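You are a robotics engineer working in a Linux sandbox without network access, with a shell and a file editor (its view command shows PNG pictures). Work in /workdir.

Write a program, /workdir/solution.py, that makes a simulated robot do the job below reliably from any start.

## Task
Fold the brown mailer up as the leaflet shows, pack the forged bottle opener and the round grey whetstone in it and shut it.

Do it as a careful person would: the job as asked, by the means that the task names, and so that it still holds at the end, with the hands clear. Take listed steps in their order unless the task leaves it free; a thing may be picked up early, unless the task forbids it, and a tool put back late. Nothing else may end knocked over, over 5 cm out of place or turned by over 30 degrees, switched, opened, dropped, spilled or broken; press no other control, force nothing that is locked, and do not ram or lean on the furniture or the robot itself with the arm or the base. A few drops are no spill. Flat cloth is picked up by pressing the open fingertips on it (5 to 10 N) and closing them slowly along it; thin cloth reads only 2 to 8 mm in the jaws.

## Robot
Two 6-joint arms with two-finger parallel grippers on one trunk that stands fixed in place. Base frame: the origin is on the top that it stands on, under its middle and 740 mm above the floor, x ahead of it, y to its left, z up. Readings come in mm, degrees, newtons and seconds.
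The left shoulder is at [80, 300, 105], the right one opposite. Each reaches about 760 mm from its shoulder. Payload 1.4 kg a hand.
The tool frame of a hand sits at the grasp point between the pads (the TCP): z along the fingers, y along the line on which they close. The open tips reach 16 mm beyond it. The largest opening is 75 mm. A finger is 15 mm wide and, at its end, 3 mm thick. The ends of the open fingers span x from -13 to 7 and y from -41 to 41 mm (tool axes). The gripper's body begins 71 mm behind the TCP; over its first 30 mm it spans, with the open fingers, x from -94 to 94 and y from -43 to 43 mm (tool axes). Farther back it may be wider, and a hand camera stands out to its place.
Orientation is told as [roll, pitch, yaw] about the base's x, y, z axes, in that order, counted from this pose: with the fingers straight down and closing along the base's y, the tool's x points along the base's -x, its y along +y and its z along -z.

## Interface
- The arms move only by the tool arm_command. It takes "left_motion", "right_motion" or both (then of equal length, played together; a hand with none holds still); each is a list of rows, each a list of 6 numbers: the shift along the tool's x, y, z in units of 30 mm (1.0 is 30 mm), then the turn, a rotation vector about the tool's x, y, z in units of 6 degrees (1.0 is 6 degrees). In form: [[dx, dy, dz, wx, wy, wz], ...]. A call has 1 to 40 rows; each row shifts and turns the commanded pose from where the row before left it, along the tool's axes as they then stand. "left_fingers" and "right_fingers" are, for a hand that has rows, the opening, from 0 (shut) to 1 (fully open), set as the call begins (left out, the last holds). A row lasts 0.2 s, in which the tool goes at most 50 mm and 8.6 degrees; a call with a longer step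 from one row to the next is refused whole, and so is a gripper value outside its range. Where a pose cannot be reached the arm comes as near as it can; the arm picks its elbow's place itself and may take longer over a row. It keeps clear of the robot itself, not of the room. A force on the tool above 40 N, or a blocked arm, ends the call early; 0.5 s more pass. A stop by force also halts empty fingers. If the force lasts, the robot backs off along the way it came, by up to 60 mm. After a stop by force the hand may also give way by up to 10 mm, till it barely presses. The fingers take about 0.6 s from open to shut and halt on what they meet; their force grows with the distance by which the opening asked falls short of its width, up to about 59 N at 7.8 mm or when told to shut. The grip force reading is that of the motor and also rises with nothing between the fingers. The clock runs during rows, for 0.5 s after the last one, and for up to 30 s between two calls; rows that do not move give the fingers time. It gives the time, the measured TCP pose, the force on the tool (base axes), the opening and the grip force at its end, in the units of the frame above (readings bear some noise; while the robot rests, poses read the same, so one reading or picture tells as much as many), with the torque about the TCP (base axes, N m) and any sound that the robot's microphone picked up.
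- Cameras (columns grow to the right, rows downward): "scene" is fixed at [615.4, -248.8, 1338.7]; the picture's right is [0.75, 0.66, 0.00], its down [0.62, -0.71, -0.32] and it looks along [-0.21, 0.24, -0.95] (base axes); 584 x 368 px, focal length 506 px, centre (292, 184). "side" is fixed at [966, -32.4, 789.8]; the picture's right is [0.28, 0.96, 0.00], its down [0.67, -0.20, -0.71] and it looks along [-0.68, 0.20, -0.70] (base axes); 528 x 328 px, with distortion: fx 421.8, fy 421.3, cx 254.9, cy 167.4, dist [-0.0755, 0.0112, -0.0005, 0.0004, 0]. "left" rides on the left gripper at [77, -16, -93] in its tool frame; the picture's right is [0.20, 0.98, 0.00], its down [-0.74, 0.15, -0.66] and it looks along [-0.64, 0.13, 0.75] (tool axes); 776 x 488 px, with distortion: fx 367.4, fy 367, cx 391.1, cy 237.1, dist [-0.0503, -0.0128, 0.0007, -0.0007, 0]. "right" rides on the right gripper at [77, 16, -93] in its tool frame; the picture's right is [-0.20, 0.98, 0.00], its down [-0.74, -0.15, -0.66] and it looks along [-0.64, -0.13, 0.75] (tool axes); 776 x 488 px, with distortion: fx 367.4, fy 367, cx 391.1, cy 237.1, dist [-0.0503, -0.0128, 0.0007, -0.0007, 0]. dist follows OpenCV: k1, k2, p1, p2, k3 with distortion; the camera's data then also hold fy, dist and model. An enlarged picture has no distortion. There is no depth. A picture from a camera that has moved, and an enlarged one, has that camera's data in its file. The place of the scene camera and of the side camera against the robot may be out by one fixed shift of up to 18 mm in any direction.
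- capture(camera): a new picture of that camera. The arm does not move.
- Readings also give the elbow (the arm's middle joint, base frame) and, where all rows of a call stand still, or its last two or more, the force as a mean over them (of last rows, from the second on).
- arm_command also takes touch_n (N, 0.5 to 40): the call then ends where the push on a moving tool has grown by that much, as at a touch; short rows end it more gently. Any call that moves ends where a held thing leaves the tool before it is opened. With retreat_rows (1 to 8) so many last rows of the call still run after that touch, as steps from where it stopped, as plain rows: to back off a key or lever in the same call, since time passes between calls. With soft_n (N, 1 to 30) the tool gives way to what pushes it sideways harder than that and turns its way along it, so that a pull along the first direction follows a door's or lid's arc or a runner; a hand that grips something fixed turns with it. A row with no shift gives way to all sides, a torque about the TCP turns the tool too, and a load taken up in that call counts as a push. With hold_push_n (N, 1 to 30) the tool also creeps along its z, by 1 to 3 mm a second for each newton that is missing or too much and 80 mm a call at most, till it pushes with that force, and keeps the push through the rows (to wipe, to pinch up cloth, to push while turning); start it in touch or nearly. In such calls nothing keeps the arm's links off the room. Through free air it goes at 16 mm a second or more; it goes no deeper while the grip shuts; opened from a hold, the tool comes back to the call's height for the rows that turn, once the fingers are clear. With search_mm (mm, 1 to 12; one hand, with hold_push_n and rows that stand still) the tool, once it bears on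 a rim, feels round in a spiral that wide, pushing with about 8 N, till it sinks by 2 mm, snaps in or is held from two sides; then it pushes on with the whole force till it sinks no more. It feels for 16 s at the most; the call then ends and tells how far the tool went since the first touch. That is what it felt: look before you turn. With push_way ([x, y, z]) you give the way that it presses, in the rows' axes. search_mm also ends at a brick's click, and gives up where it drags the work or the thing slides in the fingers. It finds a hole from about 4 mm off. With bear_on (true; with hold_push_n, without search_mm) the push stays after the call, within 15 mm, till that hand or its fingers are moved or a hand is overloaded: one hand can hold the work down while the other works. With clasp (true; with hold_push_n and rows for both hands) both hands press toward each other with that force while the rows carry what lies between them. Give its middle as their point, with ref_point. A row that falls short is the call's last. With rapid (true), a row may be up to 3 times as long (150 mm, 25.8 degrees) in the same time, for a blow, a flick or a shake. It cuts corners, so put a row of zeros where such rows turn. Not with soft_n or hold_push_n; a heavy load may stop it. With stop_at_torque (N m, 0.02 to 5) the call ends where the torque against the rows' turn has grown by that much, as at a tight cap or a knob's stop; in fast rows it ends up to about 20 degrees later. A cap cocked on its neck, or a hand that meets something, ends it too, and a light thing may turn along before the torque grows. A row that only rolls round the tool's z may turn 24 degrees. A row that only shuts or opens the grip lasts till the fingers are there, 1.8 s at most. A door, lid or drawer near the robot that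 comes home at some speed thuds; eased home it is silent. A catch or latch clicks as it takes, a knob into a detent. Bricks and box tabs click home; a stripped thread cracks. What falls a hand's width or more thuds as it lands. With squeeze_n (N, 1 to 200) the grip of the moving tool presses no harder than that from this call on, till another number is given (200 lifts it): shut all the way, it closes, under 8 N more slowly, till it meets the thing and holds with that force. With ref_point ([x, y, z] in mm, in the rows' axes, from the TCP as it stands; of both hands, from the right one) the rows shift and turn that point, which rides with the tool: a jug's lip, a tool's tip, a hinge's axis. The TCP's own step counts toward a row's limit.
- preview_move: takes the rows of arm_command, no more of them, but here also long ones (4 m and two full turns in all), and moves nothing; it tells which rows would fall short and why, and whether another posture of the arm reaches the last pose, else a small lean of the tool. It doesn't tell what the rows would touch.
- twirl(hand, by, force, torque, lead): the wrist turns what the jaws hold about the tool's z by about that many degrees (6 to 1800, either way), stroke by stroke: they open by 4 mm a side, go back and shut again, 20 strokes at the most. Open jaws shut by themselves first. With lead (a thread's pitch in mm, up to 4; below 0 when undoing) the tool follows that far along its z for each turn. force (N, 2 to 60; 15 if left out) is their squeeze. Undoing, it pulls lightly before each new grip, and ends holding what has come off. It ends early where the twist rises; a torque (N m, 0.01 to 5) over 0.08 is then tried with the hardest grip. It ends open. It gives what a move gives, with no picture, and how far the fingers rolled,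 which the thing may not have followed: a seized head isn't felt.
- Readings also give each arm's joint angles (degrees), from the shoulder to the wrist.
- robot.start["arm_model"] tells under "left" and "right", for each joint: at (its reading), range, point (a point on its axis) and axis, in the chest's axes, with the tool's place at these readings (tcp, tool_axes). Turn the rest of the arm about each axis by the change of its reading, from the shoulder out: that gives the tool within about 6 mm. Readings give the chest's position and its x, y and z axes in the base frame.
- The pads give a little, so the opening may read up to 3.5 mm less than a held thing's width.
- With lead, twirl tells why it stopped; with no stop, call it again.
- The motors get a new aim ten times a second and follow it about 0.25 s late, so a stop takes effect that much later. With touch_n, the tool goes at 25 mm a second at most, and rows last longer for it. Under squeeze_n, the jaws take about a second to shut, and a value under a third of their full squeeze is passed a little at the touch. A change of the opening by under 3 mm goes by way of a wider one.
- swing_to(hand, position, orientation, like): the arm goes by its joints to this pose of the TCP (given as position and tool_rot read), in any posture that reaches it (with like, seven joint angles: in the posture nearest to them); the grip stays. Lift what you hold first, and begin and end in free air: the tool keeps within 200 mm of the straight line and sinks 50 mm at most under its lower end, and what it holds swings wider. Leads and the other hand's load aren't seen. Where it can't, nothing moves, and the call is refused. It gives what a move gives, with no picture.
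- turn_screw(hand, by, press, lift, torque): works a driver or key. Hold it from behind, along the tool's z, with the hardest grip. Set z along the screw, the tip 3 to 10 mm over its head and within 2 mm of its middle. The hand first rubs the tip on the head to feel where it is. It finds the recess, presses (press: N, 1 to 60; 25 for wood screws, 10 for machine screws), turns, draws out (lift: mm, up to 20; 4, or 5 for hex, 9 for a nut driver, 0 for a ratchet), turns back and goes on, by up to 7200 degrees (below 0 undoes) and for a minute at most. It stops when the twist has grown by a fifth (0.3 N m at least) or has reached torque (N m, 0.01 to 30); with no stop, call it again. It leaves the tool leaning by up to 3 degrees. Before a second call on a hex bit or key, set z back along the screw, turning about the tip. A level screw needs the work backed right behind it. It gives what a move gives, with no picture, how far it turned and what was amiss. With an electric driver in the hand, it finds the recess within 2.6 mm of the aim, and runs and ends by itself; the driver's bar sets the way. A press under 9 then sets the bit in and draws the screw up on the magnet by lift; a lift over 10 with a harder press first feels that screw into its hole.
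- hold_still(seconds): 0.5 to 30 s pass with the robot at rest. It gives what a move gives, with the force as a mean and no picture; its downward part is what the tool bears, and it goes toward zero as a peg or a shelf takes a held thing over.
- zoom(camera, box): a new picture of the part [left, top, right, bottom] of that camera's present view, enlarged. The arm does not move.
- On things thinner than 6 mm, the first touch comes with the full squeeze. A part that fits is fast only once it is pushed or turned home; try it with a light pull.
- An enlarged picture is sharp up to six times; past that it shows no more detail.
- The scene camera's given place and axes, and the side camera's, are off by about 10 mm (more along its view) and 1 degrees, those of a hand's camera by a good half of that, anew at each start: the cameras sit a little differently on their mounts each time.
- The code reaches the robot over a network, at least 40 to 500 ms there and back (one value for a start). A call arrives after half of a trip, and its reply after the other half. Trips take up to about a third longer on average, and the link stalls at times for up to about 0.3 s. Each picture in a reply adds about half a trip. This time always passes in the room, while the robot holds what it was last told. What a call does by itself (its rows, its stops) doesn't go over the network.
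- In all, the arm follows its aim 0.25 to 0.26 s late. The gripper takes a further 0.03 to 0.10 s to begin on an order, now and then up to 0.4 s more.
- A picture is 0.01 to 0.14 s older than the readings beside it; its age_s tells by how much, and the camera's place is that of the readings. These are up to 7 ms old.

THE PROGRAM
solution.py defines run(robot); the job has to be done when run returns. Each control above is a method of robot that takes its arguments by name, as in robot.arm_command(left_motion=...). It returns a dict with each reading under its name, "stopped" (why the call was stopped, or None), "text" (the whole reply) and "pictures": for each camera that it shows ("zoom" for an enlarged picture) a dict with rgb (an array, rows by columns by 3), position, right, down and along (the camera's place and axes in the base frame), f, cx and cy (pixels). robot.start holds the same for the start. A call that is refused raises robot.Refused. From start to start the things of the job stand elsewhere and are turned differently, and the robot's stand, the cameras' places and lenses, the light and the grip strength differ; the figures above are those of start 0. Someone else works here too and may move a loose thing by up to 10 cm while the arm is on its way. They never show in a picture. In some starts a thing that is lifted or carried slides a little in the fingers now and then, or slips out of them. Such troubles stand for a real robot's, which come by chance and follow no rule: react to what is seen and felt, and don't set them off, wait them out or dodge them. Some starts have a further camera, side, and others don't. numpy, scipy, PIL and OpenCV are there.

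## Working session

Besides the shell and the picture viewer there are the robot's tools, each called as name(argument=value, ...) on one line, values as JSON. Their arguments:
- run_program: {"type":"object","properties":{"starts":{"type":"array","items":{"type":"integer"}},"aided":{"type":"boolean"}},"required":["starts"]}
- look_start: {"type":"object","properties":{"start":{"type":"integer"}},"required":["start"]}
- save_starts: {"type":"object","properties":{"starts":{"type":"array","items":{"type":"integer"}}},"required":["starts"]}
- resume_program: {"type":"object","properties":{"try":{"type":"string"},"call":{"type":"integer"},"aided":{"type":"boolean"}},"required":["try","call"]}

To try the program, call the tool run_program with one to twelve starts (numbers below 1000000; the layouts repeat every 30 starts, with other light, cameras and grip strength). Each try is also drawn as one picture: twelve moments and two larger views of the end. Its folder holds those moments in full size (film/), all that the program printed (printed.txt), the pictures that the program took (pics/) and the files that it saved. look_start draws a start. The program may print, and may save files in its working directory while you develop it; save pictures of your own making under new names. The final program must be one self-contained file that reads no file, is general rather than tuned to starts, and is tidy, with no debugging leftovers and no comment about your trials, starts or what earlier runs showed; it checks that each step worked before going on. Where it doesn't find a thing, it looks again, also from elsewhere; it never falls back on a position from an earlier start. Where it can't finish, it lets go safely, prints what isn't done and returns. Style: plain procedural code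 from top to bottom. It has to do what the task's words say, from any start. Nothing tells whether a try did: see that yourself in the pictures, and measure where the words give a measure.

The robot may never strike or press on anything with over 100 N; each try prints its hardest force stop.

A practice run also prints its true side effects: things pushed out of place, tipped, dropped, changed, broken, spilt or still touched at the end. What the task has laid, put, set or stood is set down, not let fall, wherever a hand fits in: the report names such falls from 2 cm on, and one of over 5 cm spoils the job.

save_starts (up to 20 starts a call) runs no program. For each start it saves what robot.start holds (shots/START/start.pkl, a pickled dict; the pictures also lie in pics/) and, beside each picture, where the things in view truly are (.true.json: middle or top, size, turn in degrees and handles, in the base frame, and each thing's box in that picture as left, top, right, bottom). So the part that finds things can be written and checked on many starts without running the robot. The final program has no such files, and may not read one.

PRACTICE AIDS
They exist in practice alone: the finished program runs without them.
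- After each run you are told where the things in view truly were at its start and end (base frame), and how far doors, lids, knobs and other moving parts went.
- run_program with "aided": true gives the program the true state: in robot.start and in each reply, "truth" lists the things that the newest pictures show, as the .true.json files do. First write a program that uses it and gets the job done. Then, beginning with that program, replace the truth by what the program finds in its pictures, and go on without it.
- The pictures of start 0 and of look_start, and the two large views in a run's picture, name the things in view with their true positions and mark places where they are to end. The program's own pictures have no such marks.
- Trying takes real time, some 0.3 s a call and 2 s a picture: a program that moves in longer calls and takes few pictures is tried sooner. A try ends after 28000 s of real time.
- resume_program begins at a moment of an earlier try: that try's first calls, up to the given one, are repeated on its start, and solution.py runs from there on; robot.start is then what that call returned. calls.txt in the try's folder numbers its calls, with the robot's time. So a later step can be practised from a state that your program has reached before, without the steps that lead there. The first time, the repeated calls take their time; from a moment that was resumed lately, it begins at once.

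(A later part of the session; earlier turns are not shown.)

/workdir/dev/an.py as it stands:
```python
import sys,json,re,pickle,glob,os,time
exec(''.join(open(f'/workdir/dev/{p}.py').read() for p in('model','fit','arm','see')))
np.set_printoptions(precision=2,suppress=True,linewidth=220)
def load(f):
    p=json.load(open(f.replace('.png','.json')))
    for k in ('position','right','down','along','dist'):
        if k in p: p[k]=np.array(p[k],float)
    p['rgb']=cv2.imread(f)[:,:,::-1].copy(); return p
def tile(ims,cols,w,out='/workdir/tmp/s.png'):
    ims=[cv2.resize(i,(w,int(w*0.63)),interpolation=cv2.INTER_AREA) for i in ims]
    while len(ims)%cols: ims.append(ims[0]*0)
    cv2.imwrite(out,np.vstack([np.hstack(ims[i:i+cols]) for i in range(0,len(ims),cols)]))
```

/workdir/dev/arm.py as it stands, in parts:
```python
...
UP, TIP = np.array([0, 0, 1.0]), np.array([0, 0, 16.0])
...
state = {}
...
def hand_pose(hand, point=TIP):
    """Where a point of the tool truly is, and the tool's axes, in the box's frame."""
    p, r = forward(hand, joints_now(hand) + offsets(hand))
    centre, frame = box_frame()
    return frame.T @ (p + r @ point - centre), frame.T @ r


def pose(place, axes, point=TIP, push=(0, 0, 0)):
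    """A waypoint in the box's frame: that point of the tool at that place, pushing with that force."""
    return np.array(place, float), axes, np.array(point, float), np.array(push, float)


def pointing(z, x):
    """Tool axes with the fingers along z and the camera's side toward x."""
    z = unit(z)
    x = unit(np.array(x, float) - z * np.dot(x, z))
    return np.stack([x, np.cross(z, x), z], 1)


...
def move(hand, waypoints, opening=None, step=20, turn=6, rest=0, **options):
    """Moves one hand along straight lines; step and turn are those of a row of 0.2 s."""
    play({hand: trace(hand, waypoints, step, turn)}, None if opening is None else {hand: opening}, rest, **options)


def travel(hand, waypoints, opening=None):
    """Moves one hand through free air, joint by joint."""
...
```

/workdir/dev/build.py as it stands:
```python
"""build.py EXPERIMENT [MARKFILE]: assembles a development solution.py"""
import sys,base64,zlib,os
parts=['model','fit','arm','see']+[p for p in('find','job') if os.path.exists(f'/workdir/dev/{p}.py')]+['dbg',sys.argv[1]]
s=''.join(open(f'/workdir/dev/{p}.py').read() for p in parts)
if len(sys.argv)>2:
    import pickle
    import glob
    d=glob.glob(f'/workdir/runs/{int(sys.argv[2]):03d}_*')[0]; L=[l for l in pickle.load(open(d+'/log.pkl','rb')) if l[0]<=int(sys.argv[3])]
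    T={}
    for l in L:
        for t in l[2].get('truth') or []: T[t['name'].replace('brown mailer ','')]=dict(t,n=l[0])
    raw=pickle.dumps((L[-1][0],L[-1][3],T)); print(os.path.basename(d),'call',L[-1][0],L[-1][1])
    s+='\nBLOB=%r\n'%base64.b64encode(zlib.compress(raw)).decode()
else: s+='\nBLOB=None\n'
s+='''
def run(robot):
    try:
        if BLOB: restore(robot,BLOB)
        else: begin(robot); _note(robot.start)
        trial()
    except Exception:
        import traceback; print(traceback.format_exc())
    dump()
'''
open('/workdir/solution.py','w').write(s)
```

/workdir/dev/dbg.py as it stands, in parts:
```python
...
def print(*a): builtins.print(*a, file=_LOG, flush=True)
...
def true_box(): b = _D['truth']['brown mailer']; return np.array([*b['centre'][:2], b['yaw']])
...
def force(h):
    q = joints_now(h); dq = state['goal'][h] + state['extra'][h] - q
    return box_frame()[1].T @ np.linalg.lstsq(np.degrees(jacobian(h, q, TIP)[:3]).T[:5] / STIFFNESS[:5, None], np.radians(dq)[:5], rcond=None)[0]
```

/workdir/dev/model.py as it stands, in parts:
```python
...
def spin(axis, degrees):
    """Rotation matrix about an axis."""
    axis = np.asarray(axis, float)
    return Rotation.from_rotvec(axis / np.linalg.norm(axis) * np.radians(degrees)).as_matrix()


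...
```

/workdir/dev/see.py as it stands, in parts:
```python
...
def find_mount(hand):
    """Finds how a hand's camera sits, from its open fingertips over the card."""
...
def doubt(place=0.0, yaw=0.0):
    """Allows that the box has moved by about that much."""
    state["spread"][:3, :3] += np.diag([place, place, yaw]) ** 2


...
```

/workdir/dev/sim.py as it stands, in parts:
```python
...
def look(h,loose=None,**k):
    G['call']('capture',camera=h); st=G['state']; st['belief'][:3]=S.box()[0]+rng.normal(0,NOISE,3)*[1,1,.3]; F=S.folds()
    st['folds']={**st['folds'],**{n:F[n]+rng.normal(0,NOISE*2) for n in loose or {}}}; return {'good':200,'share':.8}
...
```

View /workdir/tmp/lay.png

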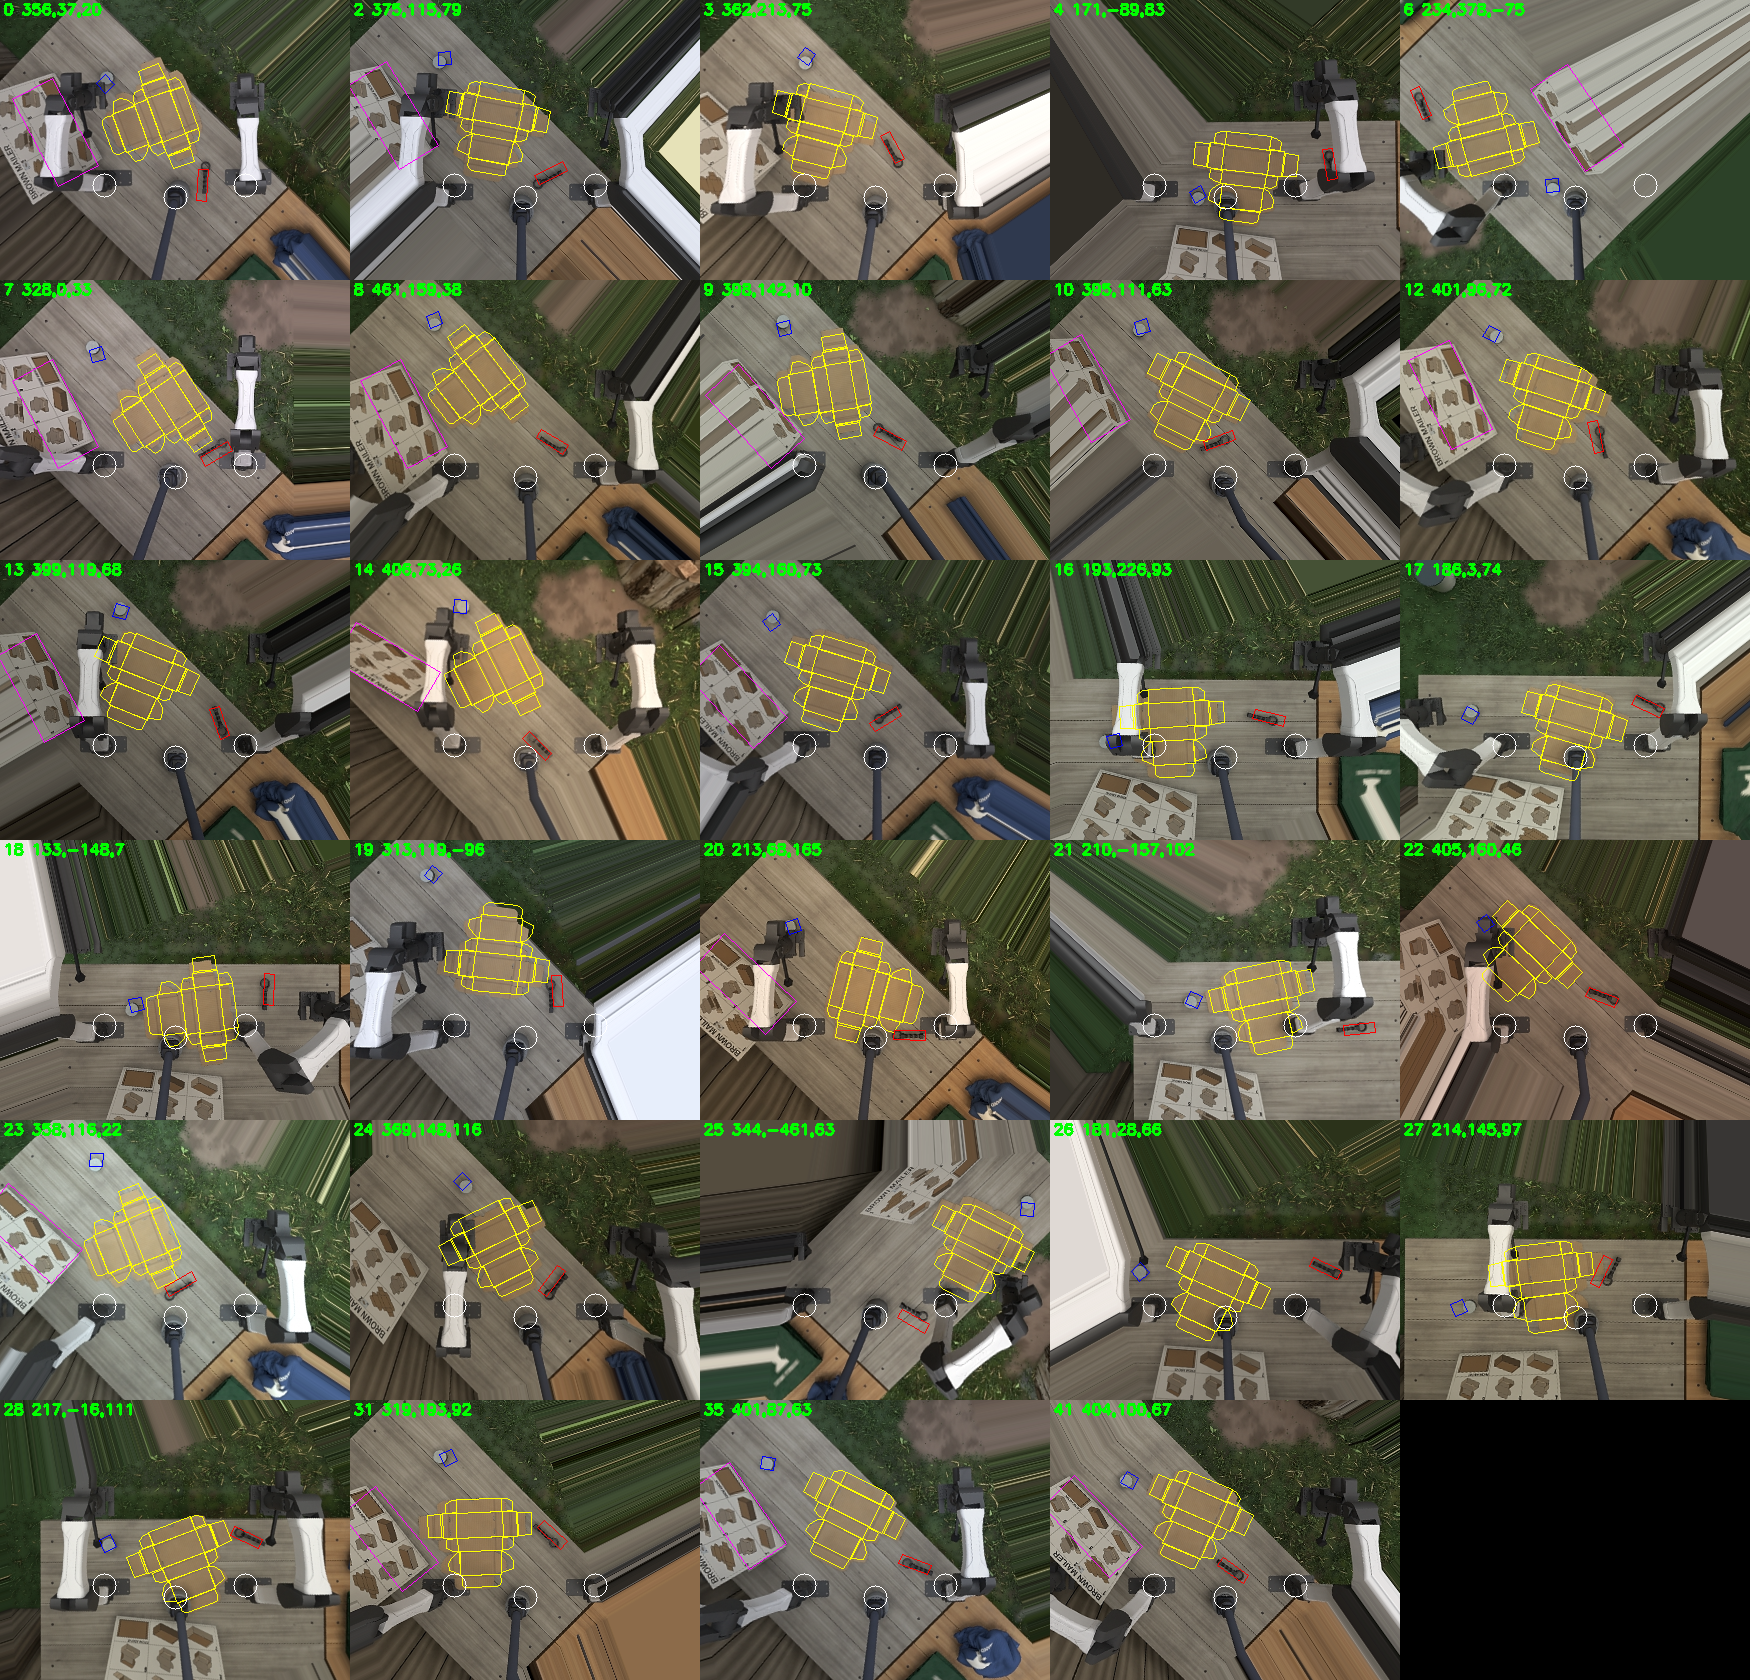

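View /workdir/runs/003_start23/pics/001_zoom.png

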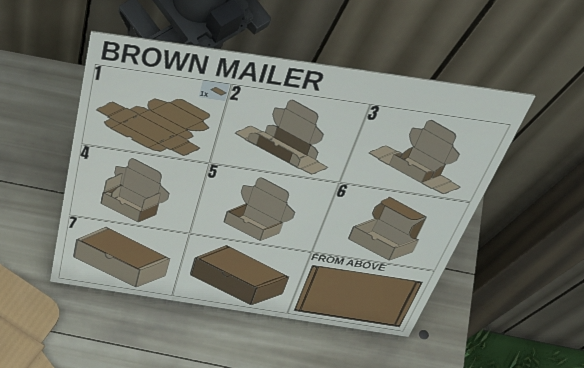

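```bash
cd /workdir; cat > dev/e10.py <<'E'
def trial():
    state['belief'][:3]=true_box(); state['spread'][:3,:3]=np.diag([.5,.5,.5])**2
    h='left'; V=pointing((0,0,-1),(1,0,0))
    travel(h,[pose((0,20,45),V)],75); print(find_mount(h)); look(h,reaches=(40,24,12,6,4,3))
    def fr(t):
        p,R=hand_pose(h); print(t,'t%.0f'%state['reply']['time'],p,'yaw %.1f'%np.degrees(np.arctan2(R[1,0],R[0,0])),'F',force(h),true_box())
    P=(0,0,-10)
    move(h,[pose((0,10,12),V),pose((0,10,1),V),pose((0,10,1),V,push=P)],step=8); fr('press')
    for y in (30,60,90): move(h,[pose((0,y,1),V,push=P)],step=6); fr(y)
    p,R=hand_pose(h); move(h,[pose(p,R,push=P)]); fr('slack')
    for a in (-15,-30): move(h,[pose(p,spin(UP,a)@R,push=P)],turn=4); fr(a)
    p,R=hand_pose(h); move(h,[pose(p,R,push=P),pose(p,R),pose(p+[0,0,40],R)],step=10); fr('up')
    state['belief'][:3]=true_box(); travel(h,[pose((128,0,40),V)]); doubt(1,1); look(h)
    move(h,[pose((128,0,12),V),pose((128,0,1),V),pose((128,0,1),V,push=P)],step=8); fr('press')
    for a in (10,20,30): move(h,[pose([128,0,1],spin(UP,a)@V,push=P)],turn=3); fr(a)
    p,R=hand_pose(h); move(h,[pose(p,R,push=P),pose(p,R),pose(p+[0,0,40],R)],step=10); fr('up')
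E
python3 dev/build.py e10; for s in 2 10 13; do python3 dev/dry.py $s; done; python3 dev/sim.py 375 115 79
```

```text
dry ok 32.699999999999996 s 2 pictures
dry ok 34.1 s 2 pictures
dry ok 32.5 s 2 pictures
True
press t8 [ 0.5 10.7  2.8] yaw 0.0 F [  0.   -0.3 -11. ] [375. 115.  79.]
30 t10 [-0.3 12.   5.3] yaw -0.9 F [ -0.5   1.5 -10.4] [374.9 115.   79. ]
60 t12 [-4.  25.5  7.9] yaw -1.2 F [-0.9  3.5 -9.6] [362.1 113.3  77.8]
90 t14 [-9.  53.5  8.3] yaw -1.3 F [-0.4  3.6 -9.8] [333.8 114.1  78. ]
slack t15 [-9.  53.4  8.4] yaw -1.4 F [  0.  -0. -10.] [333.6 114.1  78. ]
-15 t17 [-18.5  56.    8.5] yaw -16.6 F [  1.6  -1.1 -10.7] [333.6 114.2  78. ]
-30 t18 [-26.5  60.9   9.1] yaw -31.9 F [  2.9  -2.3 -11.8] [333.7 114.4  78. ]
up t21 [-26.8  61.   48.9] yaw -31.9 F [ 0.1 -0.   0.1] [333.7 114.5  78. ]
press t26 [128.3   0.8   2.8] yaw 0.4 F [  0.2  -0.3 -11.3] [333.8 114.5  78. ]
10 t27 [125.2  -0.5   2.9] yaw 8.4 F [  0.7  -0.4 -11.6] [334.7 114.4  78.4]
20 t29 [127.1  -1.4   2.9] yaw 17.6 F [  0.4  -0.3 -11.4] [349.2 114.5  84.7]
30 t31 [127.4  -0.9   2.9] yaw 27.8 F [  0.3  -0.2 -11.3] [365.6 114.5  92.4]
up t33 [127.4  -0.9  42.8] yaw 27.7 F [-0.   0.   0.1] [365.7 114.5  92.5]
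 sim 33 s, real 5 s
```

run_program(starts=[2,10,13], aided=true)

```text
start 2: the program ran to its end; ended at 32 s after 18 calls; force stops 0; side effects: none; picture: runs/022_start2/film.png
truly, at the start (base frame, mm): brown mailer middle [375.0, 115.0, 2.0], turned 79.0 degrees; forged bottle opener middle [114.0, -110.0, 9.0], turned 117.0 degrees; brown mailer inside top [371.0, 116.0, 3.0], turned 79.0 degrees; round grey whetstone middle [602.0, 342.0, 9.0], turned -89.0 degrees; brown mailer right inner wall middle [412.0, 305.0, 2.0], turned to 0.0 degrees (shut 90.0, open 0.0); brown mailer right wall top middle [406.0, 273.0, 2.0], turned to 0.0 degrees (shut 90.0, open 0.0); brown mailer right outer wall middle [399.0, 241.0, 2.0], turned to -0.0 degrees (shut 90.0, open 0.0); brown mailer right back ear middle [318.0, 247.0, 2.0], turned to 0.0 degrees (shut 90.0, open 0.0); brown mailer right front ear middle [477.0, 216.0, 2.0], turned to -0.0 degrees (shut 90.0, open 0.0); brown mailer right lid wing middle [236.0, 253.0, 2.0], turned to 0.0 degrees (shut 90.0, open 0.0); brown mailer back wall middle [294.0, 131.0, 2.0], turned to -0.0 degrees (shut 90.0, open 0.0); brown mailer front wall middle [455.0, 100.0, 2.0], turned to -0.0 degrees (shut 90.0, open 0.0); brown mailer left inner wall middle [338.0, -74.0, 2.0], turned to 0.0 degrees (shut 90.0, open 0.0); brown mailer lid middle [215.0, 146.0, 2.0], turned to -0.0 degrees (shut 90.0, open 0.0); leaflet middle [359.0, 562.0, 133.0], turned 32.0 degrees; brown mailer left wall top middle [344.0, -42.0, 2.0], turned to 0.0 degrees (shut 90.0, open 0.0)
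truly, at the end (base frame, mm): brown mailer middle [346.0, 118.0, 2.0], turned 84.0 degrees; forged bottle opener middle [114.0, -110.0, 9.0], turned 117.0 degrees; brown mailer inside top [342.0, 118.0, 3.0], turned 84.0 degrees; round grey whetstone middle [602.0, 342.0, 9.0], turned -89.0 degrees; brown mailer right outer wall middle [359.0, 245.0, 2.0], turned to -0.0 degrees (shut 90.0, open 0.0); brown mailer right wall top middle [362.0, 278.0, 2.0], turned to 0.3 degrees (shut 90.0, open 0.0); brown mailer right inner wall middle [365.0, 310.0, 2.0], turned to -0.0 degrees (shut 90.0, open 0.0); brown mailer right front ear middle [438.0, 227.0, 2.0], turned to 0.1 degrees (shut 90.0, open 0.0); brown mailer right back ear middle [278.0, 243.0, 2.0], turned to 0.0 degrees (shut 90.0, open 0.0); brown mailer front wall middle [427.0, 110.0, 2.0], turned to 0.0 degrees (shut 90.0, open 0.0); brown mailer back wall middle [264.0, 126.0, 2.0], turned to 0.0 degrees (shut 90.0, open 0.0); brown mailer right lid wing middle [195.0, 242.0, 2.0], turned to 0.0 degrees (shut 90.0, open 0.0); brown mailer lid middle [184.0, 134.0, 2.0], turned to 0.0 degrees (shut 90.0, open 0.0); brown mailer left outer wall middle [333.0, -10.0, 2.0], turned to 0.0 degrees (shut 90.0, open 0.0); brown mailer left front ear middle [414.0, -8.0, 2.0], turned to 0.0 degrees (shut 90.0, open 0.0); brown mailer left back ear middle [254.0, 9.0, 2.0], turned to 0.1 degrees (shut 90.0, open 0.0)
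truly, parts that move: brown mailer right inner wall turns from 90 (shut) to 0 (open) degrees: 0 at the start, 0 to 0 on the way, -0 at the end; brown mailer right wall top turns from 90 (shut) to 0 (open) degrees: 0 at the start, 0 to 0.3 on the way, 0.3 at the end; brown mailer right outer wall turns from 90 (shut) to 0 (open) degrees: -0 at the start, -0 to -0 on the way, -0 at the end; brown mailer right back ear turns from 90 (shut) to 0 (open) degrees: 0 at the start, 0 to 0 on the way, 0 at the end; brown mailer right front ear turns from 90 (shut) to 0 (open) degrees: -0 at the start, -0 to 0.1 on the way, 0.1 at the end; brown mailer right lid wing turns from 90 (shut) to 0 (open) degrees: 0 at the start, 0 to 0 on the way, 0 at the end; brown mailer back wall turns from 90 (shut) to 0 (open) degrees: -0 at the start, -0 to 0.1 on the way, 0 at the end; brown mailer front wall turns from 90 (shut) to 0 (open) degrees: -0 at the start, -0 to -0 on the way, 0 at the end

start 10: the program ran to its end; ended at 24 s after 12 calls; force stops 0; side effects: puck on the floor; post leaflet is still touched; picture: runs/022_start10/film.png
truly, at the start (base frame, mm): brown mailer middle [395.0, 111.0, 2.0], turned 63.0 degrees; forged bottle opener middle [168.0, 24.0, 9.0], turned -69.0 degrees; brown mailer inside top [391.0, 112.0, 3.0], turned 63.0 degrees; round grey whetstone middle [652.0, 352.0, 9.0], turned 17.0 degrees; leaflet middle [389.0, 589.0, 133.0], turned 30.0 degrees; brown mailer left inner wall middle [307.0, -61.0, 2.0], turned to 0.0 degrees (shut 90.0, open 0.0); brown mailer left front ear middle [413.0, -31.0, 2.0], turned to -0.0 degrees (shut 90.0, open 0.0); brown mailer left wall top middle [321.0, -33.0, 2.0], turned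 to 0.0 degrees (shut 90.0, open 0.0); brown mailer left outer wall middle [336.0, -3.0, 2.0], turned to -0.0 degrees (shut 90.0, open 0.0); brown mailer left back ear middle [269.0, 42.0, 2.0], turned to 0.0 degrees (shut 90.0, open 0.0); brown mailer front wall middle [467.0, 73.0, 2.0], turned to -0.0 degrees (shut 90.0, open 0.0); brown mailer right lid wing middle [299.0, 281.0, 2.0], turned to 0.0 degrees (shut 90.0, open 0.0); brown mailer tuck flap middle [182.0, 219.0, 2.0], turned to -0.0 degrees (shut 90.0, open 0.0); brown mailer left lid wing middle [200.0, 88.0, 2.0], turned to 0.0 degrees (shut 90.0, open 0.0)
truly, at the end (base frame, mm): brown mailer middle [-29.0, -221.0, 2.0], turned -12.0 degrees; forged bottle opener middle [-121.0, 25.0, 9.0], turned -128.0 degrees; brown mailer inside top [-28.0, -217.0, 3.0], turned -12.0 degrees; round grey whetstone middle [909.0, -94.0, -731.0], turned 65.0 degrees; leaflet middle [229.0, -196.0, 161.0], turned -11.0 degrees; brown mailer right lid wing middle [112.0, -84.0, 2.0], turned to 0.1 degrees (shut 90.0, open 0.0); brown mailer right back ear middle [103.0, -167.0, 2.0], turned to -0.0 degrees (shut 90.0, open 0.0); brown mailer right inner wall middle [160.0, -261.0, 2.0], turned to 0.0 degrees (shut 90.0, open 0.0); brown mailer right wall top middle [128.0, -255.0, 2.0], turned to 0.1 degrees (shut 90.0, open 0.0); brown mailer right outer wall middle [96.0, -248.0, 2.0], turned to 0.0 degrees (shut 90.0, open 0.0); brown mailer tuck flap middle [22.0, 13.0, 2.0], turned to 0.0 degrees (shut 90.0, open 0.0); brown mailer lid middle [6.0, -62.0, 2.0], turned to -0.0 degrees (shut 90.0, open 0.0); brown mailer back wall middle [-11.0, -140.0, 2.0], turned to 0.0 degrees (shut 90.0, open 0.0); brown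 mailer right front ear middle [69.0, -324.0, 2.0], turned to 0.0 degrees (shut 90.0, open 0.0); brown mailer left lid wing middle [-100.0, -39.0, 2.0], turned to 0.3 degrees (shut 90.0, open 0.0); brown mailer front wall middle [-46.0, -300.0, 2.0], turned to 0.0 degrees (shut 90.0, open 0.0)
truly, parts that move: brown mailer left inner wall turns from 90 (shut) to 0 (open) degrees: 0 at the start, 0 to 0 on the way, 0 at the end; brown mailer left front ear turns from 90 (shut) to 0 (open) degrees: -0 at the start, -0 to -0 on the way, 0 at the end; brown mailer left wall top turns from 90 (shut) to 0 (open) degrees: 0 at the start, 0 to 0 on the way, 0 at the end; brown mailer left outer wall turns from 90 (shut) to 0 (open) degrees: -0 at the start, -0 to -0 on the way, -0 at the end; brown mailer left back ear turns from 90 (shut) to 0 (open) degrees: 0 at the start, 0 to 0 on the way, 0 at the end; brown mailer front wall turns from 90 (shut) to 0 (open) degrees: -0 at the start, -0 to -0 on the way, 0 at the end; brown mailer right lid wing turns from 90 (shut) to 0 (open) degrees: 0 at the start, -0.7 to 0.1 on the way, 0.1 at the end; brown mailer tuck flap turns from 90 (shut) to 0 (open) degrees: -0 at the start, -0 to -0 on the way, 0 at the end

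start 13: the program ran to its end; ended at 30 s after 18 calls; force stops 0; side effects: none; picture: runs/022_start13/film.png
truly, at the start (base frame, mm): brown mailer middle [399.0, 119.0, 2.0], turned 68.0 degrees; forged bottle opener middle [159.0, -190.0, 9.0], turned -161.0 degrees; brown mailer inside top [396.0, 121.0, 3.0], turned 68.0 degrees; round grey whetstone middle [631.0, 230.0, 9.0], turned 73.0 degrees; brown mailer right back ear middle [369.0, 259.0, 2.0], turned to 0.0 degrees (shut 90.0, open 0.0); brown mailer right wall top middle [459.0, 269.0, 2.0], turned to 0.0 degrees (shut 90.0, open 0.0); brown mailer right inner wall middle [471.0, 298.0, 2.0], turned to 0.0 degrees (shut 90.0, open 0.0); brown mailer right outer wall middle [447.0, 238.0, 2.0], turned to -0.0 degrees (shut 90.0, open 0.0); brown mailer right lid wing middle [289.0, 281.0, 2.0], turned to 0.0 degrees (shut 90.0, open 0.0); brown mailer right front ear middle [518.0, 199.0, 2.0], turned to -0.0 degrees (shut 90.0, open 0.0); brown mailer back wall middle [323.0, 150.0, 2.0], turned to -0.0 degrees (shut 90.0, open 0.0); brown mailer lid middle [249.0, 180.0, 2.0], turned to -0.0 degrees (shut 90.0, open 0.0); brown mailer front wall middle [475.0, 89.0, 2.0], turned to -0.0 degrees (shut 90.0, open 0.0); brown mailer tuck flap middle [177.0, 208.0, 2.0], turned to -0.0 degrees (shut 90.0, open 0.0); brown mailer left inner wall middle [327.0, -60.0, 2.0], turned to 0.0 degrees (shut 90.0, open 0.0); leaflet middle [307.0, 572.0, 133.0], turned 29.0 degrees
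truly, at the end (base frame, mm): brown mailer middle [364.0, 130.0, 2.0], turned 67.0 degrees; forged bottle opener middle [159.0, -190.0, 9.0], turned -161.0 degrees; brown mailer inside top [360.0, 131.0, 3.0], turned 67.0 degrees; round grey whetstone middle [631.0, 230.0, 9.0], turned 73.0 degrees; brown mailer right outer wall middle [413.0, 248.0, 2.0], turned to -0.0 degrees (shut 90.0, open 0.0); brown mailer right wall top middle [426.0, 278.0, 2.0], turned to 0.2 degrees (shut 90.0, open 0.0); brown mailer right front ear middle [484.0, 207.0, 2.0], turned to 0.0 degrees (shut 90.0, open 0.0); brown mailer right inner wall middle [438.0, 308.0, 2.0], turned to -0.0 degrees (shut 90.0, open 0.0); brown mailer right back ear middle [335.0, 269.0, 2.0], turned to 0.0 degrees (shut 90.0, open 0.0); brown mailer front wall middle [439.0, 98.0, 2.0], turned to 0.0 degrees (shut 90.0, open 0.0); brown mailer back wall middle [288.0, 161.0, 2.0], turned to -0.0 degrees (shut 90.0, open 0.0); brown mailer right lid wing middle [255.0, 293.0, 2.0], turned to 0.0 degrees (shut 90.0, open 0.0); brown mailer lid middle [214.0, 192.0, 2.0], turned to -0.0 degrees (shut 90.0, open 0.0); brown mailer left outer wall middle [314.0, 12.0, 2.0], turned to 0.0 degrees (shut 90.0, open 0.0); brown mailer left front ear middle [392.0, -10.0, 2.0], turned to 0.0 degrees (shut 90.0, open 0.0); brown mailer left back ear middle [244.0, 52.0, 2.0], turned to 0.0 degrees (shut 90.0, open 0.0)
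truly, parts that move: brown mailer right back ear turns from 90 (shut) to 0 (open) degrees: 0 at the start, 0 to 0 on the way, 0 at the end; brown mailer right wall top turns from 90 (shut) to 0 (open) degrees: 0 at the start, 0 to 0.2 on the way, 0.2 at the end; brown mailer right inner wall turns from 90 (shut) to 0 (open) degrees: 0 at the start, 0 to 0 on the way, -0 at the end; brown mailer right outer wall turns from 90 (shut) to 0 (open) degrees: -0 at the start, -0 to 0.1 on the way, -0 at the end; brown mailer right lid wing turns from 90 (shut) to 0 (open) degrees: 0 at the start, 0 to 0 on the way, 0 at the end; brown mailer right front ear turns from 90 (shut) to 0 (open) degrees: -0 at the start, -0 to -0 on the way, 0 at the end; brown mailer back wall turns from 90 (shut) to 0 (open) degrees: -0 at the start, -0 to 0.1 on the way, -0 at the end; brown mailer lid turns from 90 (shut) to 0 (open) degrees: -0 at the start, -0 to -0 on the way, -0 at the end
```

```bash
cd /workdir; for s in 2 10 13; do cat runs/022_start$s/log.txt; done; ls -la --time-style=full-iso runs/022_start*/log.txt; cat runs/022_start10/calls.txt | cut -c1-200; cat runs/022_start10/printed.txt
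```

```text
True
   look left 3 good 293 0.79 chg [ 2.1 -2.1 -3.3  5.6 -3.4 -0.6] box [374.8 115.1  79. ] dq [-0.4  2.  -2.3  2.8  0.9 -3.7] 
press t8 [ 0.2 10.6 -0. ] yaw 0.6 F [-0.3 -0.3 -9.7] [375. 115.  79.]
30 t10 [-2.6 12.4  3.8] yaw -0.1 F [-0.1  1.3 -9.8] [375. 115.  79.]
60 t12 [-8.5 33.4  5.9] yaw -1.0 F [ -0.1   2.1 -10.1] [357. 114.  78.]
90 t14 [-13.1  61.2   7.3] yaw -0.9 F [  0.3   2.1 -10.9] [331. 115.  78.]
slack t15 [-12.9  58.5   8.2] yaw -1.0 F [ -0.4   0.  -10.3] [331. 115.  78.]
-15 t17 [-20.6  60.8   8.4] yaw -15.6 F [  1.1  -0.9 -10.8] [331. 115.  78.]
-30 t18 [-28.   66.5   9.2] yaw -31.3 F [  2.   -2.2 -12.2] [331. 115.  78.]
up t20 [-29.9  67.8  48.5] yaw -31.3 F [0.3 0.1 0.4] [331. 115.  78.]
   look left 13 good 273 0.76 chg [-0.1  0.6 -0.  -4.5 -0.4 -1.9] box [330.9 116.   77.8] dq [-0.1  2.1 -2.1  2.4  0.4 -3.6] 
press t25 [125.7   1.    0.3] yaw -0.0 F [  0.2  -0.4 -10.1] [331. 115.  78.]
10 t27 [121.8   0.1   0.6] yaw 9.6 F [  1.   -0.6 -10.7] [331. 115.  78.]
20 t28 [117.7  -2.6   0.3] yaw 18.9 F [  1.4  -0.3 -10.5] [332. 115.  78.]
30 t30 [121.5  -3.7  -0.1] yaw 28.5 F [  0.9  -0.2 -10. ] [346. 118.  84.]
up t32 [119.1  -3.6  40.8] yaw 28.3 F [ 0.2 -0.1 -0.8] [346. 118.  84.]
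   REMARK 1 ['the left forearm leant on something, up to 5 N', 'heard: thud']
True
   look left 3 good 42 0.11 chg [-4.7  0.3 -0.1  1.  10.7 -0.4] box [395.1 110.9  63.2] dq [-0.5 -2.   2.4 -1.5 -0.4 -1.6] 
   REMARK 4 ['the left forearm leant on something, up to 14 N']
press t9 [-11.  -32.7  35.4] yaw 0.9 F [  4.2  -0.2 -19.9] [ 120. -164.   12.]
   REMARK 5 ['the left forearm leant on something, up to 14 N']
30 t10 [-20.2 -21.6  27.8] yaw 1.4 F [  6.    1.5 -16.5] [ 103. -170.   10.]
   REMARK 6 ['the left forearm leant on something, up to 13 N']
60 t12 [-33.1   4.4  22.8] yaw 0.7 F [  7.5   2.1 -14.8] [  72. -170.    9.]
   REMARK 7 ['the left forearm leant on something, up to 13 N']
90 t14 [-39.6  35.6  21. ] yaw 0.6 F [  8.5   1.9 -15. ] [  46. -167.    9.]
   REMARK 8 ['the left forearm leant on something, up to 13 N']
slack t15 [-41.7  33.1  21.3] yaw 0.9 F [ 1.1  0.5 -9.4] [  45. -167.    9.]
   REMARK 9 ['the left forearm leant on something, up to 6 N']
-15 t17 [-42.9  35.6  13.1] yaw -9.7 F [ 2.1  2.  -4.8] [  45. -167.    9.]
   REMARK 10 ['the left forearm leant on something, up to 6 N']
-30 t18 [-42.8  33.5  13.9] yaw -25.1 F [ 2.5  2.  -5.1] [  45. -167.    9.]
   REMARK 11 ['the left forearm leant on something, up to 4 N']
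up t20 [-41.5  37.9  51.4] yaw -24.1 F [ 0.6 -0.4  0.6] [  45. -167.    9.]
   REMARK 12 ['the left forearm leant on something, up to 37 N', 'hardest press of base, trunk or arm so far: 34 N', 'stops so far: 1', 'stopped in row 14 (left hand): the arm was blocked (forearm on something outside); the commanded pose is now the measured one']
Traceback (most recent call last):
  File "solution.py", line 650, in run
    trial()
    ~~~~~^^
  File "solution.py", line 639, in trial
    state['belief'][:3]=true_box(); travel(h,[pose((128,0,40),V)]); doubt(1,1); look(h)
                                    ~~~~~~^^^^^^^^^^^^^^^^^^^^^^^^
  File "solution.py", line 448, in travel
    play({hand: plan}, None if opening is None else {hand: opening})
    ~~~~^^^^^^^^^^^^^^^^^^^^^^^^^^^^^^^^^^^^^^^^^^^^^^^^^^^^^^^^^^^^
  File "solution.py", line 430, in play
    raise Stuck("a move was stopped: %s" % reply["stopped"])
<run_path>.Stuck: a move was stopped: stopped in row 14 (left hand): the arm was blocked (forearm on something outside); the commanded pose is now the measured one

True
   look left 3 good 303 0.81 chg [-0.1  0.1 -0.8  0.6  0.4 -1.8] box [399.  119.   68.1] dq [-0.1 -0.2  0.7 -0.6 -0.  -0.8] 
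press t8 [-0.2 10.4  1.2] yaw 0.4 F [  0.2  -0.3 -10.3] [399. 119.  68.]
30 t10 [-2.5 12.3  4.3] yaw -0.2 F [ 0.   1.5 -9.9] [399. 119.  68.]
60 t11 [-5.  30.1  6.1] yaw -0.7 F [-0.1  2.7 -9.3] [385. 122.  67.]
90 t13 [-6.8 58.2  6.6] yaw -0.8 F [ 0.1  2.8 -9.4] [360. 129.  66.]
slack t14 [-6.9 55.7  6.6] yaw -1.2 F [-0.   0.2 -9.6] [360. 129.  66.]
-15 t16 [-14.9  58.5   6.6] yaw -16.1 F [  1.4  -0.5 -10.5] [360. 129.  66.]
-30 t17 [-21.7  64.1   7.1] yaw -31.6 F [  2.7  -1.4 -11.9] [360. 129.  66.]
up t19 [-22.9  64.4  48.2] yaw -31.5 F [ 0.3 -0.3 -0.8] [360. 129.  66.]
   look left 13 good 394 0.86 chg [-0.6  0.7 -0.6 -2.7 -2.   0.7] box [360.2 129.3  66.3] dq [ 0.  -0.5  0.7 -0.7 -0.7 -1. ] 
press t24 [124.4   1.7   1. ] yaw 0.2 F [  0.6  -0.  -10.5] [360. 129.  66.]
10 t25 [120.4   1.4   1.5] yaw 9.5 F [  1.3  -0.1 -11.2] [360. 129.  66.]
20 t27 [115.7  -1.3   1.6] yaw 19.2 F [  2.2   0.2 -11.4] [360. 129.  66.]
30 t28 [113.2  -5.    1.6] yaw 28.9 F [  2.4   0.4 -11.3] [364. 130.  67.]
up t30 [110.1  -5.4  40.8] yaw 29.1 F [ 0.3 -0.1  0. ] [364. 130.  67.]
-rw-r--r-- 1 agent agent 2339 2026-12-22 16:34:50.678728009 +0000 runs/022_start10/log.txt
-rw-r--r-- 1 agent agent 1208 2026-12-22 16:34:40.398727634 +0000 runs/022_start13/log.txt
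-rw-r--r-- 1 agent agent 1218 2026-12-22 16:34:42.246727701 +0000 runs/022_start2/log.txt
1 6.2 s arm_command
2 6.3 s capture
3 6.5 s capture
4 9.1 s arm_command
5 10.5 s arm_command
6 12.1 s arm_command
7 13.9 s arm_command
8 15.3 s arm_command
9 16.7 s arm_command
10 18.1 s arm_command
11 20.0 s arm_command
12 23.6 s arm_command
```

View /workdir/runs/022_start10/film.png

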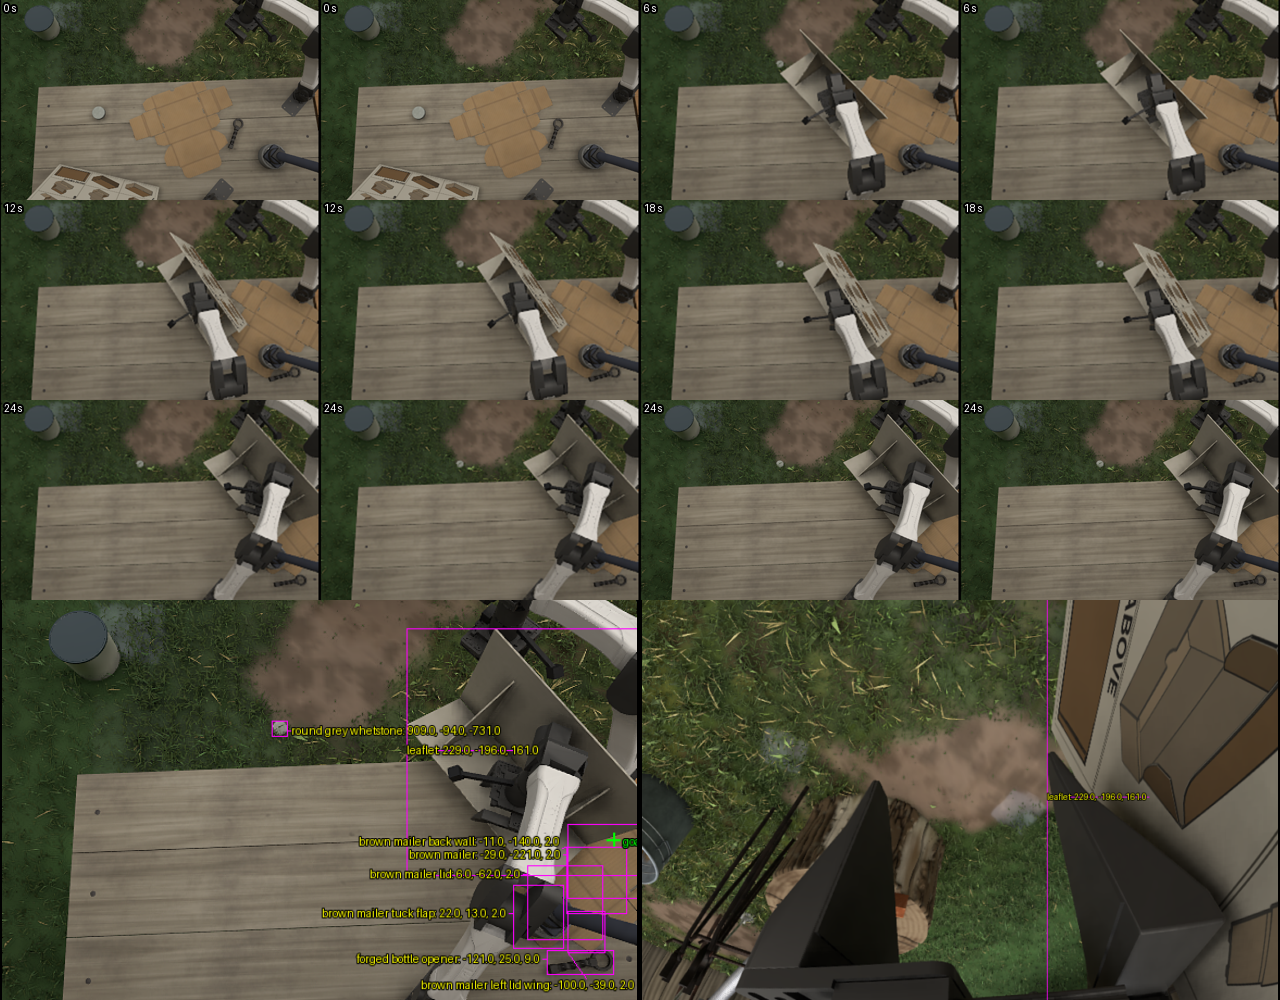

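```bash
cd /workdir; python3 - <<'E'
exec(open('dev/an.py').read())
L=pickle.load(open('tmp/lay.pkl','rb'))
np.set_printoptions(precision=0)
for s in sorted(L):
    p=pickle.load(open(f'shots/{s}/start.pkl','rb')); sc=p['pictures']['scene']
    print(s,np.array(p['left_position']),np.delete(p['left_joint angles'],2),np.array(p['right_position']),np.delete(p['right_joint angles'],2),'cam',np.array(sc['position']),round(sc['f']),'side' in p['pictures'])
E
```

```text
0 [397. 296. 122.] [ 0. 25. 75. 80. 90.  1.] [ 396. -296.  125.] [ 0. 25. 74. 82. 89.  0.] cam [ 615. -249. 1339.] 506 True
2 [397. 296. 118.] [ 0. 25. 76. 80. 90.  0.] [ 397. -296.  125.] [ 0. 26. 74. 82. 90. -0.] cam [ 509.   19. 1069.] 479 True
3 [398. 296. 120.] [ 0. 25. 75. 80. 90.  0.] [ 396. -295.  124.] [ 0. 26. 74. 82. 90.  0.] cam [ 558. -157. 1020.] 340 True
4 [396. 296. 121.] [ 0. 25. 75. 80. 90.  1.] [ 397. -296.  124.] [ 0. 25. 74. 82. 90.  1.] cam [ 410.   66. 1008.] 506 True
6 [161. 541. 127.] [-59.   2. 102.  76.  90. -59.] [ 298. -243.  129.] [ 11.   4. 100.  76.  90.  11.] cam [ 411.   31. 1109.] 436 True
7 [219. 615. 125.] [-57.  22.  78.  79.  90. -56.] [ 398. -296.  125.] [ 0. 26. 74. 82. 90.  0.] cam [ 363. -282. 1396.] 429 True
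8 [149. 638. 136.] [-69.  19.  80.  80.  90. -68.] [ 397. -296.  125.] [ 0. 25. 74. 82. 90. -0.] cam [ 546.   35. 1102.] 388 True
9 [122. 552. 129.] [-67.  -1. 105.  74.  90. -67.] [ 398. -297.  124.] [ 0. 26. 74. 82. 90.  1.] cam [ 237.  406. 1074.] 478 True
10 [143. 638. 124.] [-70.  19.  83.  77.  90. -69.] [ 397. -295.  125.] [ 0. 26. 74. 82. 90.  1.] cam [ 303.  347. 1153.] 506 True
12 [169. 632. 121.] [-66.  20.  82.  78.  90. -65.] [ 397. -296.  124.] [ 0. 26. 74. 82. 90.  0.] cam [ 442.  114. 1101.] 316 True
13 [396. 295. 128.] [ 1. 25. 73. 82. 90.  1.] [ 397. -296.  124.] [ 0. 26. 74. 82. 90.  1.] cam [ 318.  192. 1095.] 401 True
14 [396. 296. 122.] [ 0. 25. 75. 80. 90.  1.] [ 395. -295.  125.] [ 0. 25. 74. 82. 90.  1.] cam [ 248.   92. 1138.] 311 True
15 [118. 641. 122.] [-74.  18.  84.  78.  90. -74.] [ 395. -296.  126.] [ 0. 25. 74. 82. 90.  0.] cam [ 666.    2. 1421.] 506 True
16 [396. 295. 121.] [ 0. 25. 75. 80. 90.  0.] [ 395. -296.  124.] [ 0. 25. 74. 82. 90.  0.] cam [ 422.  181. 1017.] 466 True
17 [170. 537. 122.] [-57.   2. 103.  74.  91. -56.] [ 397. -296.  125.] [ 0. 25. 74. 82. 90.  0.] cam [ 345.  -16. 1102.] 332 True
18 [397. 296. 121.] [ 0. 25. 75. 80. 90.  0.] [ 161. -541.  124.] [-59.   2. 103.  75.  91. -58.] cam [ 402.  -89. 1041.] 446 True
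19 [396. 295. 122.] [ 0. 25. 75. 81. 90.  0.] [ 393. -296.  126.] [ 0. 25. 74. 83. 90.  1.] cam [ 606. -177. 1042.] 439 True
20 [397. 295. 122.] [ 0. 25. 75. 81. 90.  1.] [ 397. -296.  125.] [ 0. 25. 74. 82. 90. -0.] cam [ 673. -137. 1428.] 506 True
21 [397. 295. 121.] [ 0. 25. 75. 80. 90.  0.] [ 397. -296.  124.] [ 0. 25. 74. 82. 90.  0.] cam [ 331.  149. 1047.] 362 True
22 [397. 295. 129.] [ 0. 25. 73. 82. 90.  0.] [ 392. -296.  126.] [ 0. 25. 74. 83. 90.  1.] cam [ 573.  105. 1025.] 506 True
23 [147. 638. 133.] [-69.  19.  80.  80.  90. -69.] [ 396. -295.  125.] [ 0. 25. 74. 82. 90.  1.] cam [ 625.   79. 1106.] 351 True
24 [398. 296. 110.] [ 0. 25. 78. 78. 90.  1.] [ 395. -295.  125.] [ 0. 25. 74. 82. 90.  0.] cam [ 774.  271. 1044.] 433 True
25 [298. 243. 126.] [ 11.   4. 101.  76.  90.  11.] [ 162. -542.  127.] [-59.   2. 102.  75.  90. -58.] cam [ 682. -432. 1063.] 381 True
26 [397. 295. 127.] [ 0. 25. 74. 82. 90.  0.] [ 270. -466.  124.] [-33.   7.  98.  76.  90. -33.] cam [ 521.   36. 1017.] 499 True
27 [397. 296. 121.] [ 0. 25. 75. 80. 90.  1.] [ 396. -296.  124.] [ 0. 25. 74. 82. 90.  0.] cam [ 458.  146. 1031.] 390 True
28 [397. 295. 128.] [ 0. 25. 74. 82. 90.  0.] [ 397. -295.  124.] [ 0. 26. 74. 82. 90.  1.] cam [530.  90. 968.] 393 True
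31 [122. 641. 120.] [-73.  19.  84.  78.  90. -73.] [ 397. -296.  124.] [ 0. 26. 74. 82. 90.  1.] cam [ 504.  -41. 1080.] 451 True
35 [165. 634. 123.] [-66.  20.  81.  78.  89. -66.] [ 397. -296.  125.] [ 0. 25. 74. 82. 90.  1.] cam [ 448.  -95. 1125.] 321 True
41 [140. 640. 127.] [-70.  18.  83.  77.  90. -70.] [ 396. -296.  125.] [ 0. 26. 74. 82. 90.  0.] cam [ 565.  275. 1080.] 406 True
```

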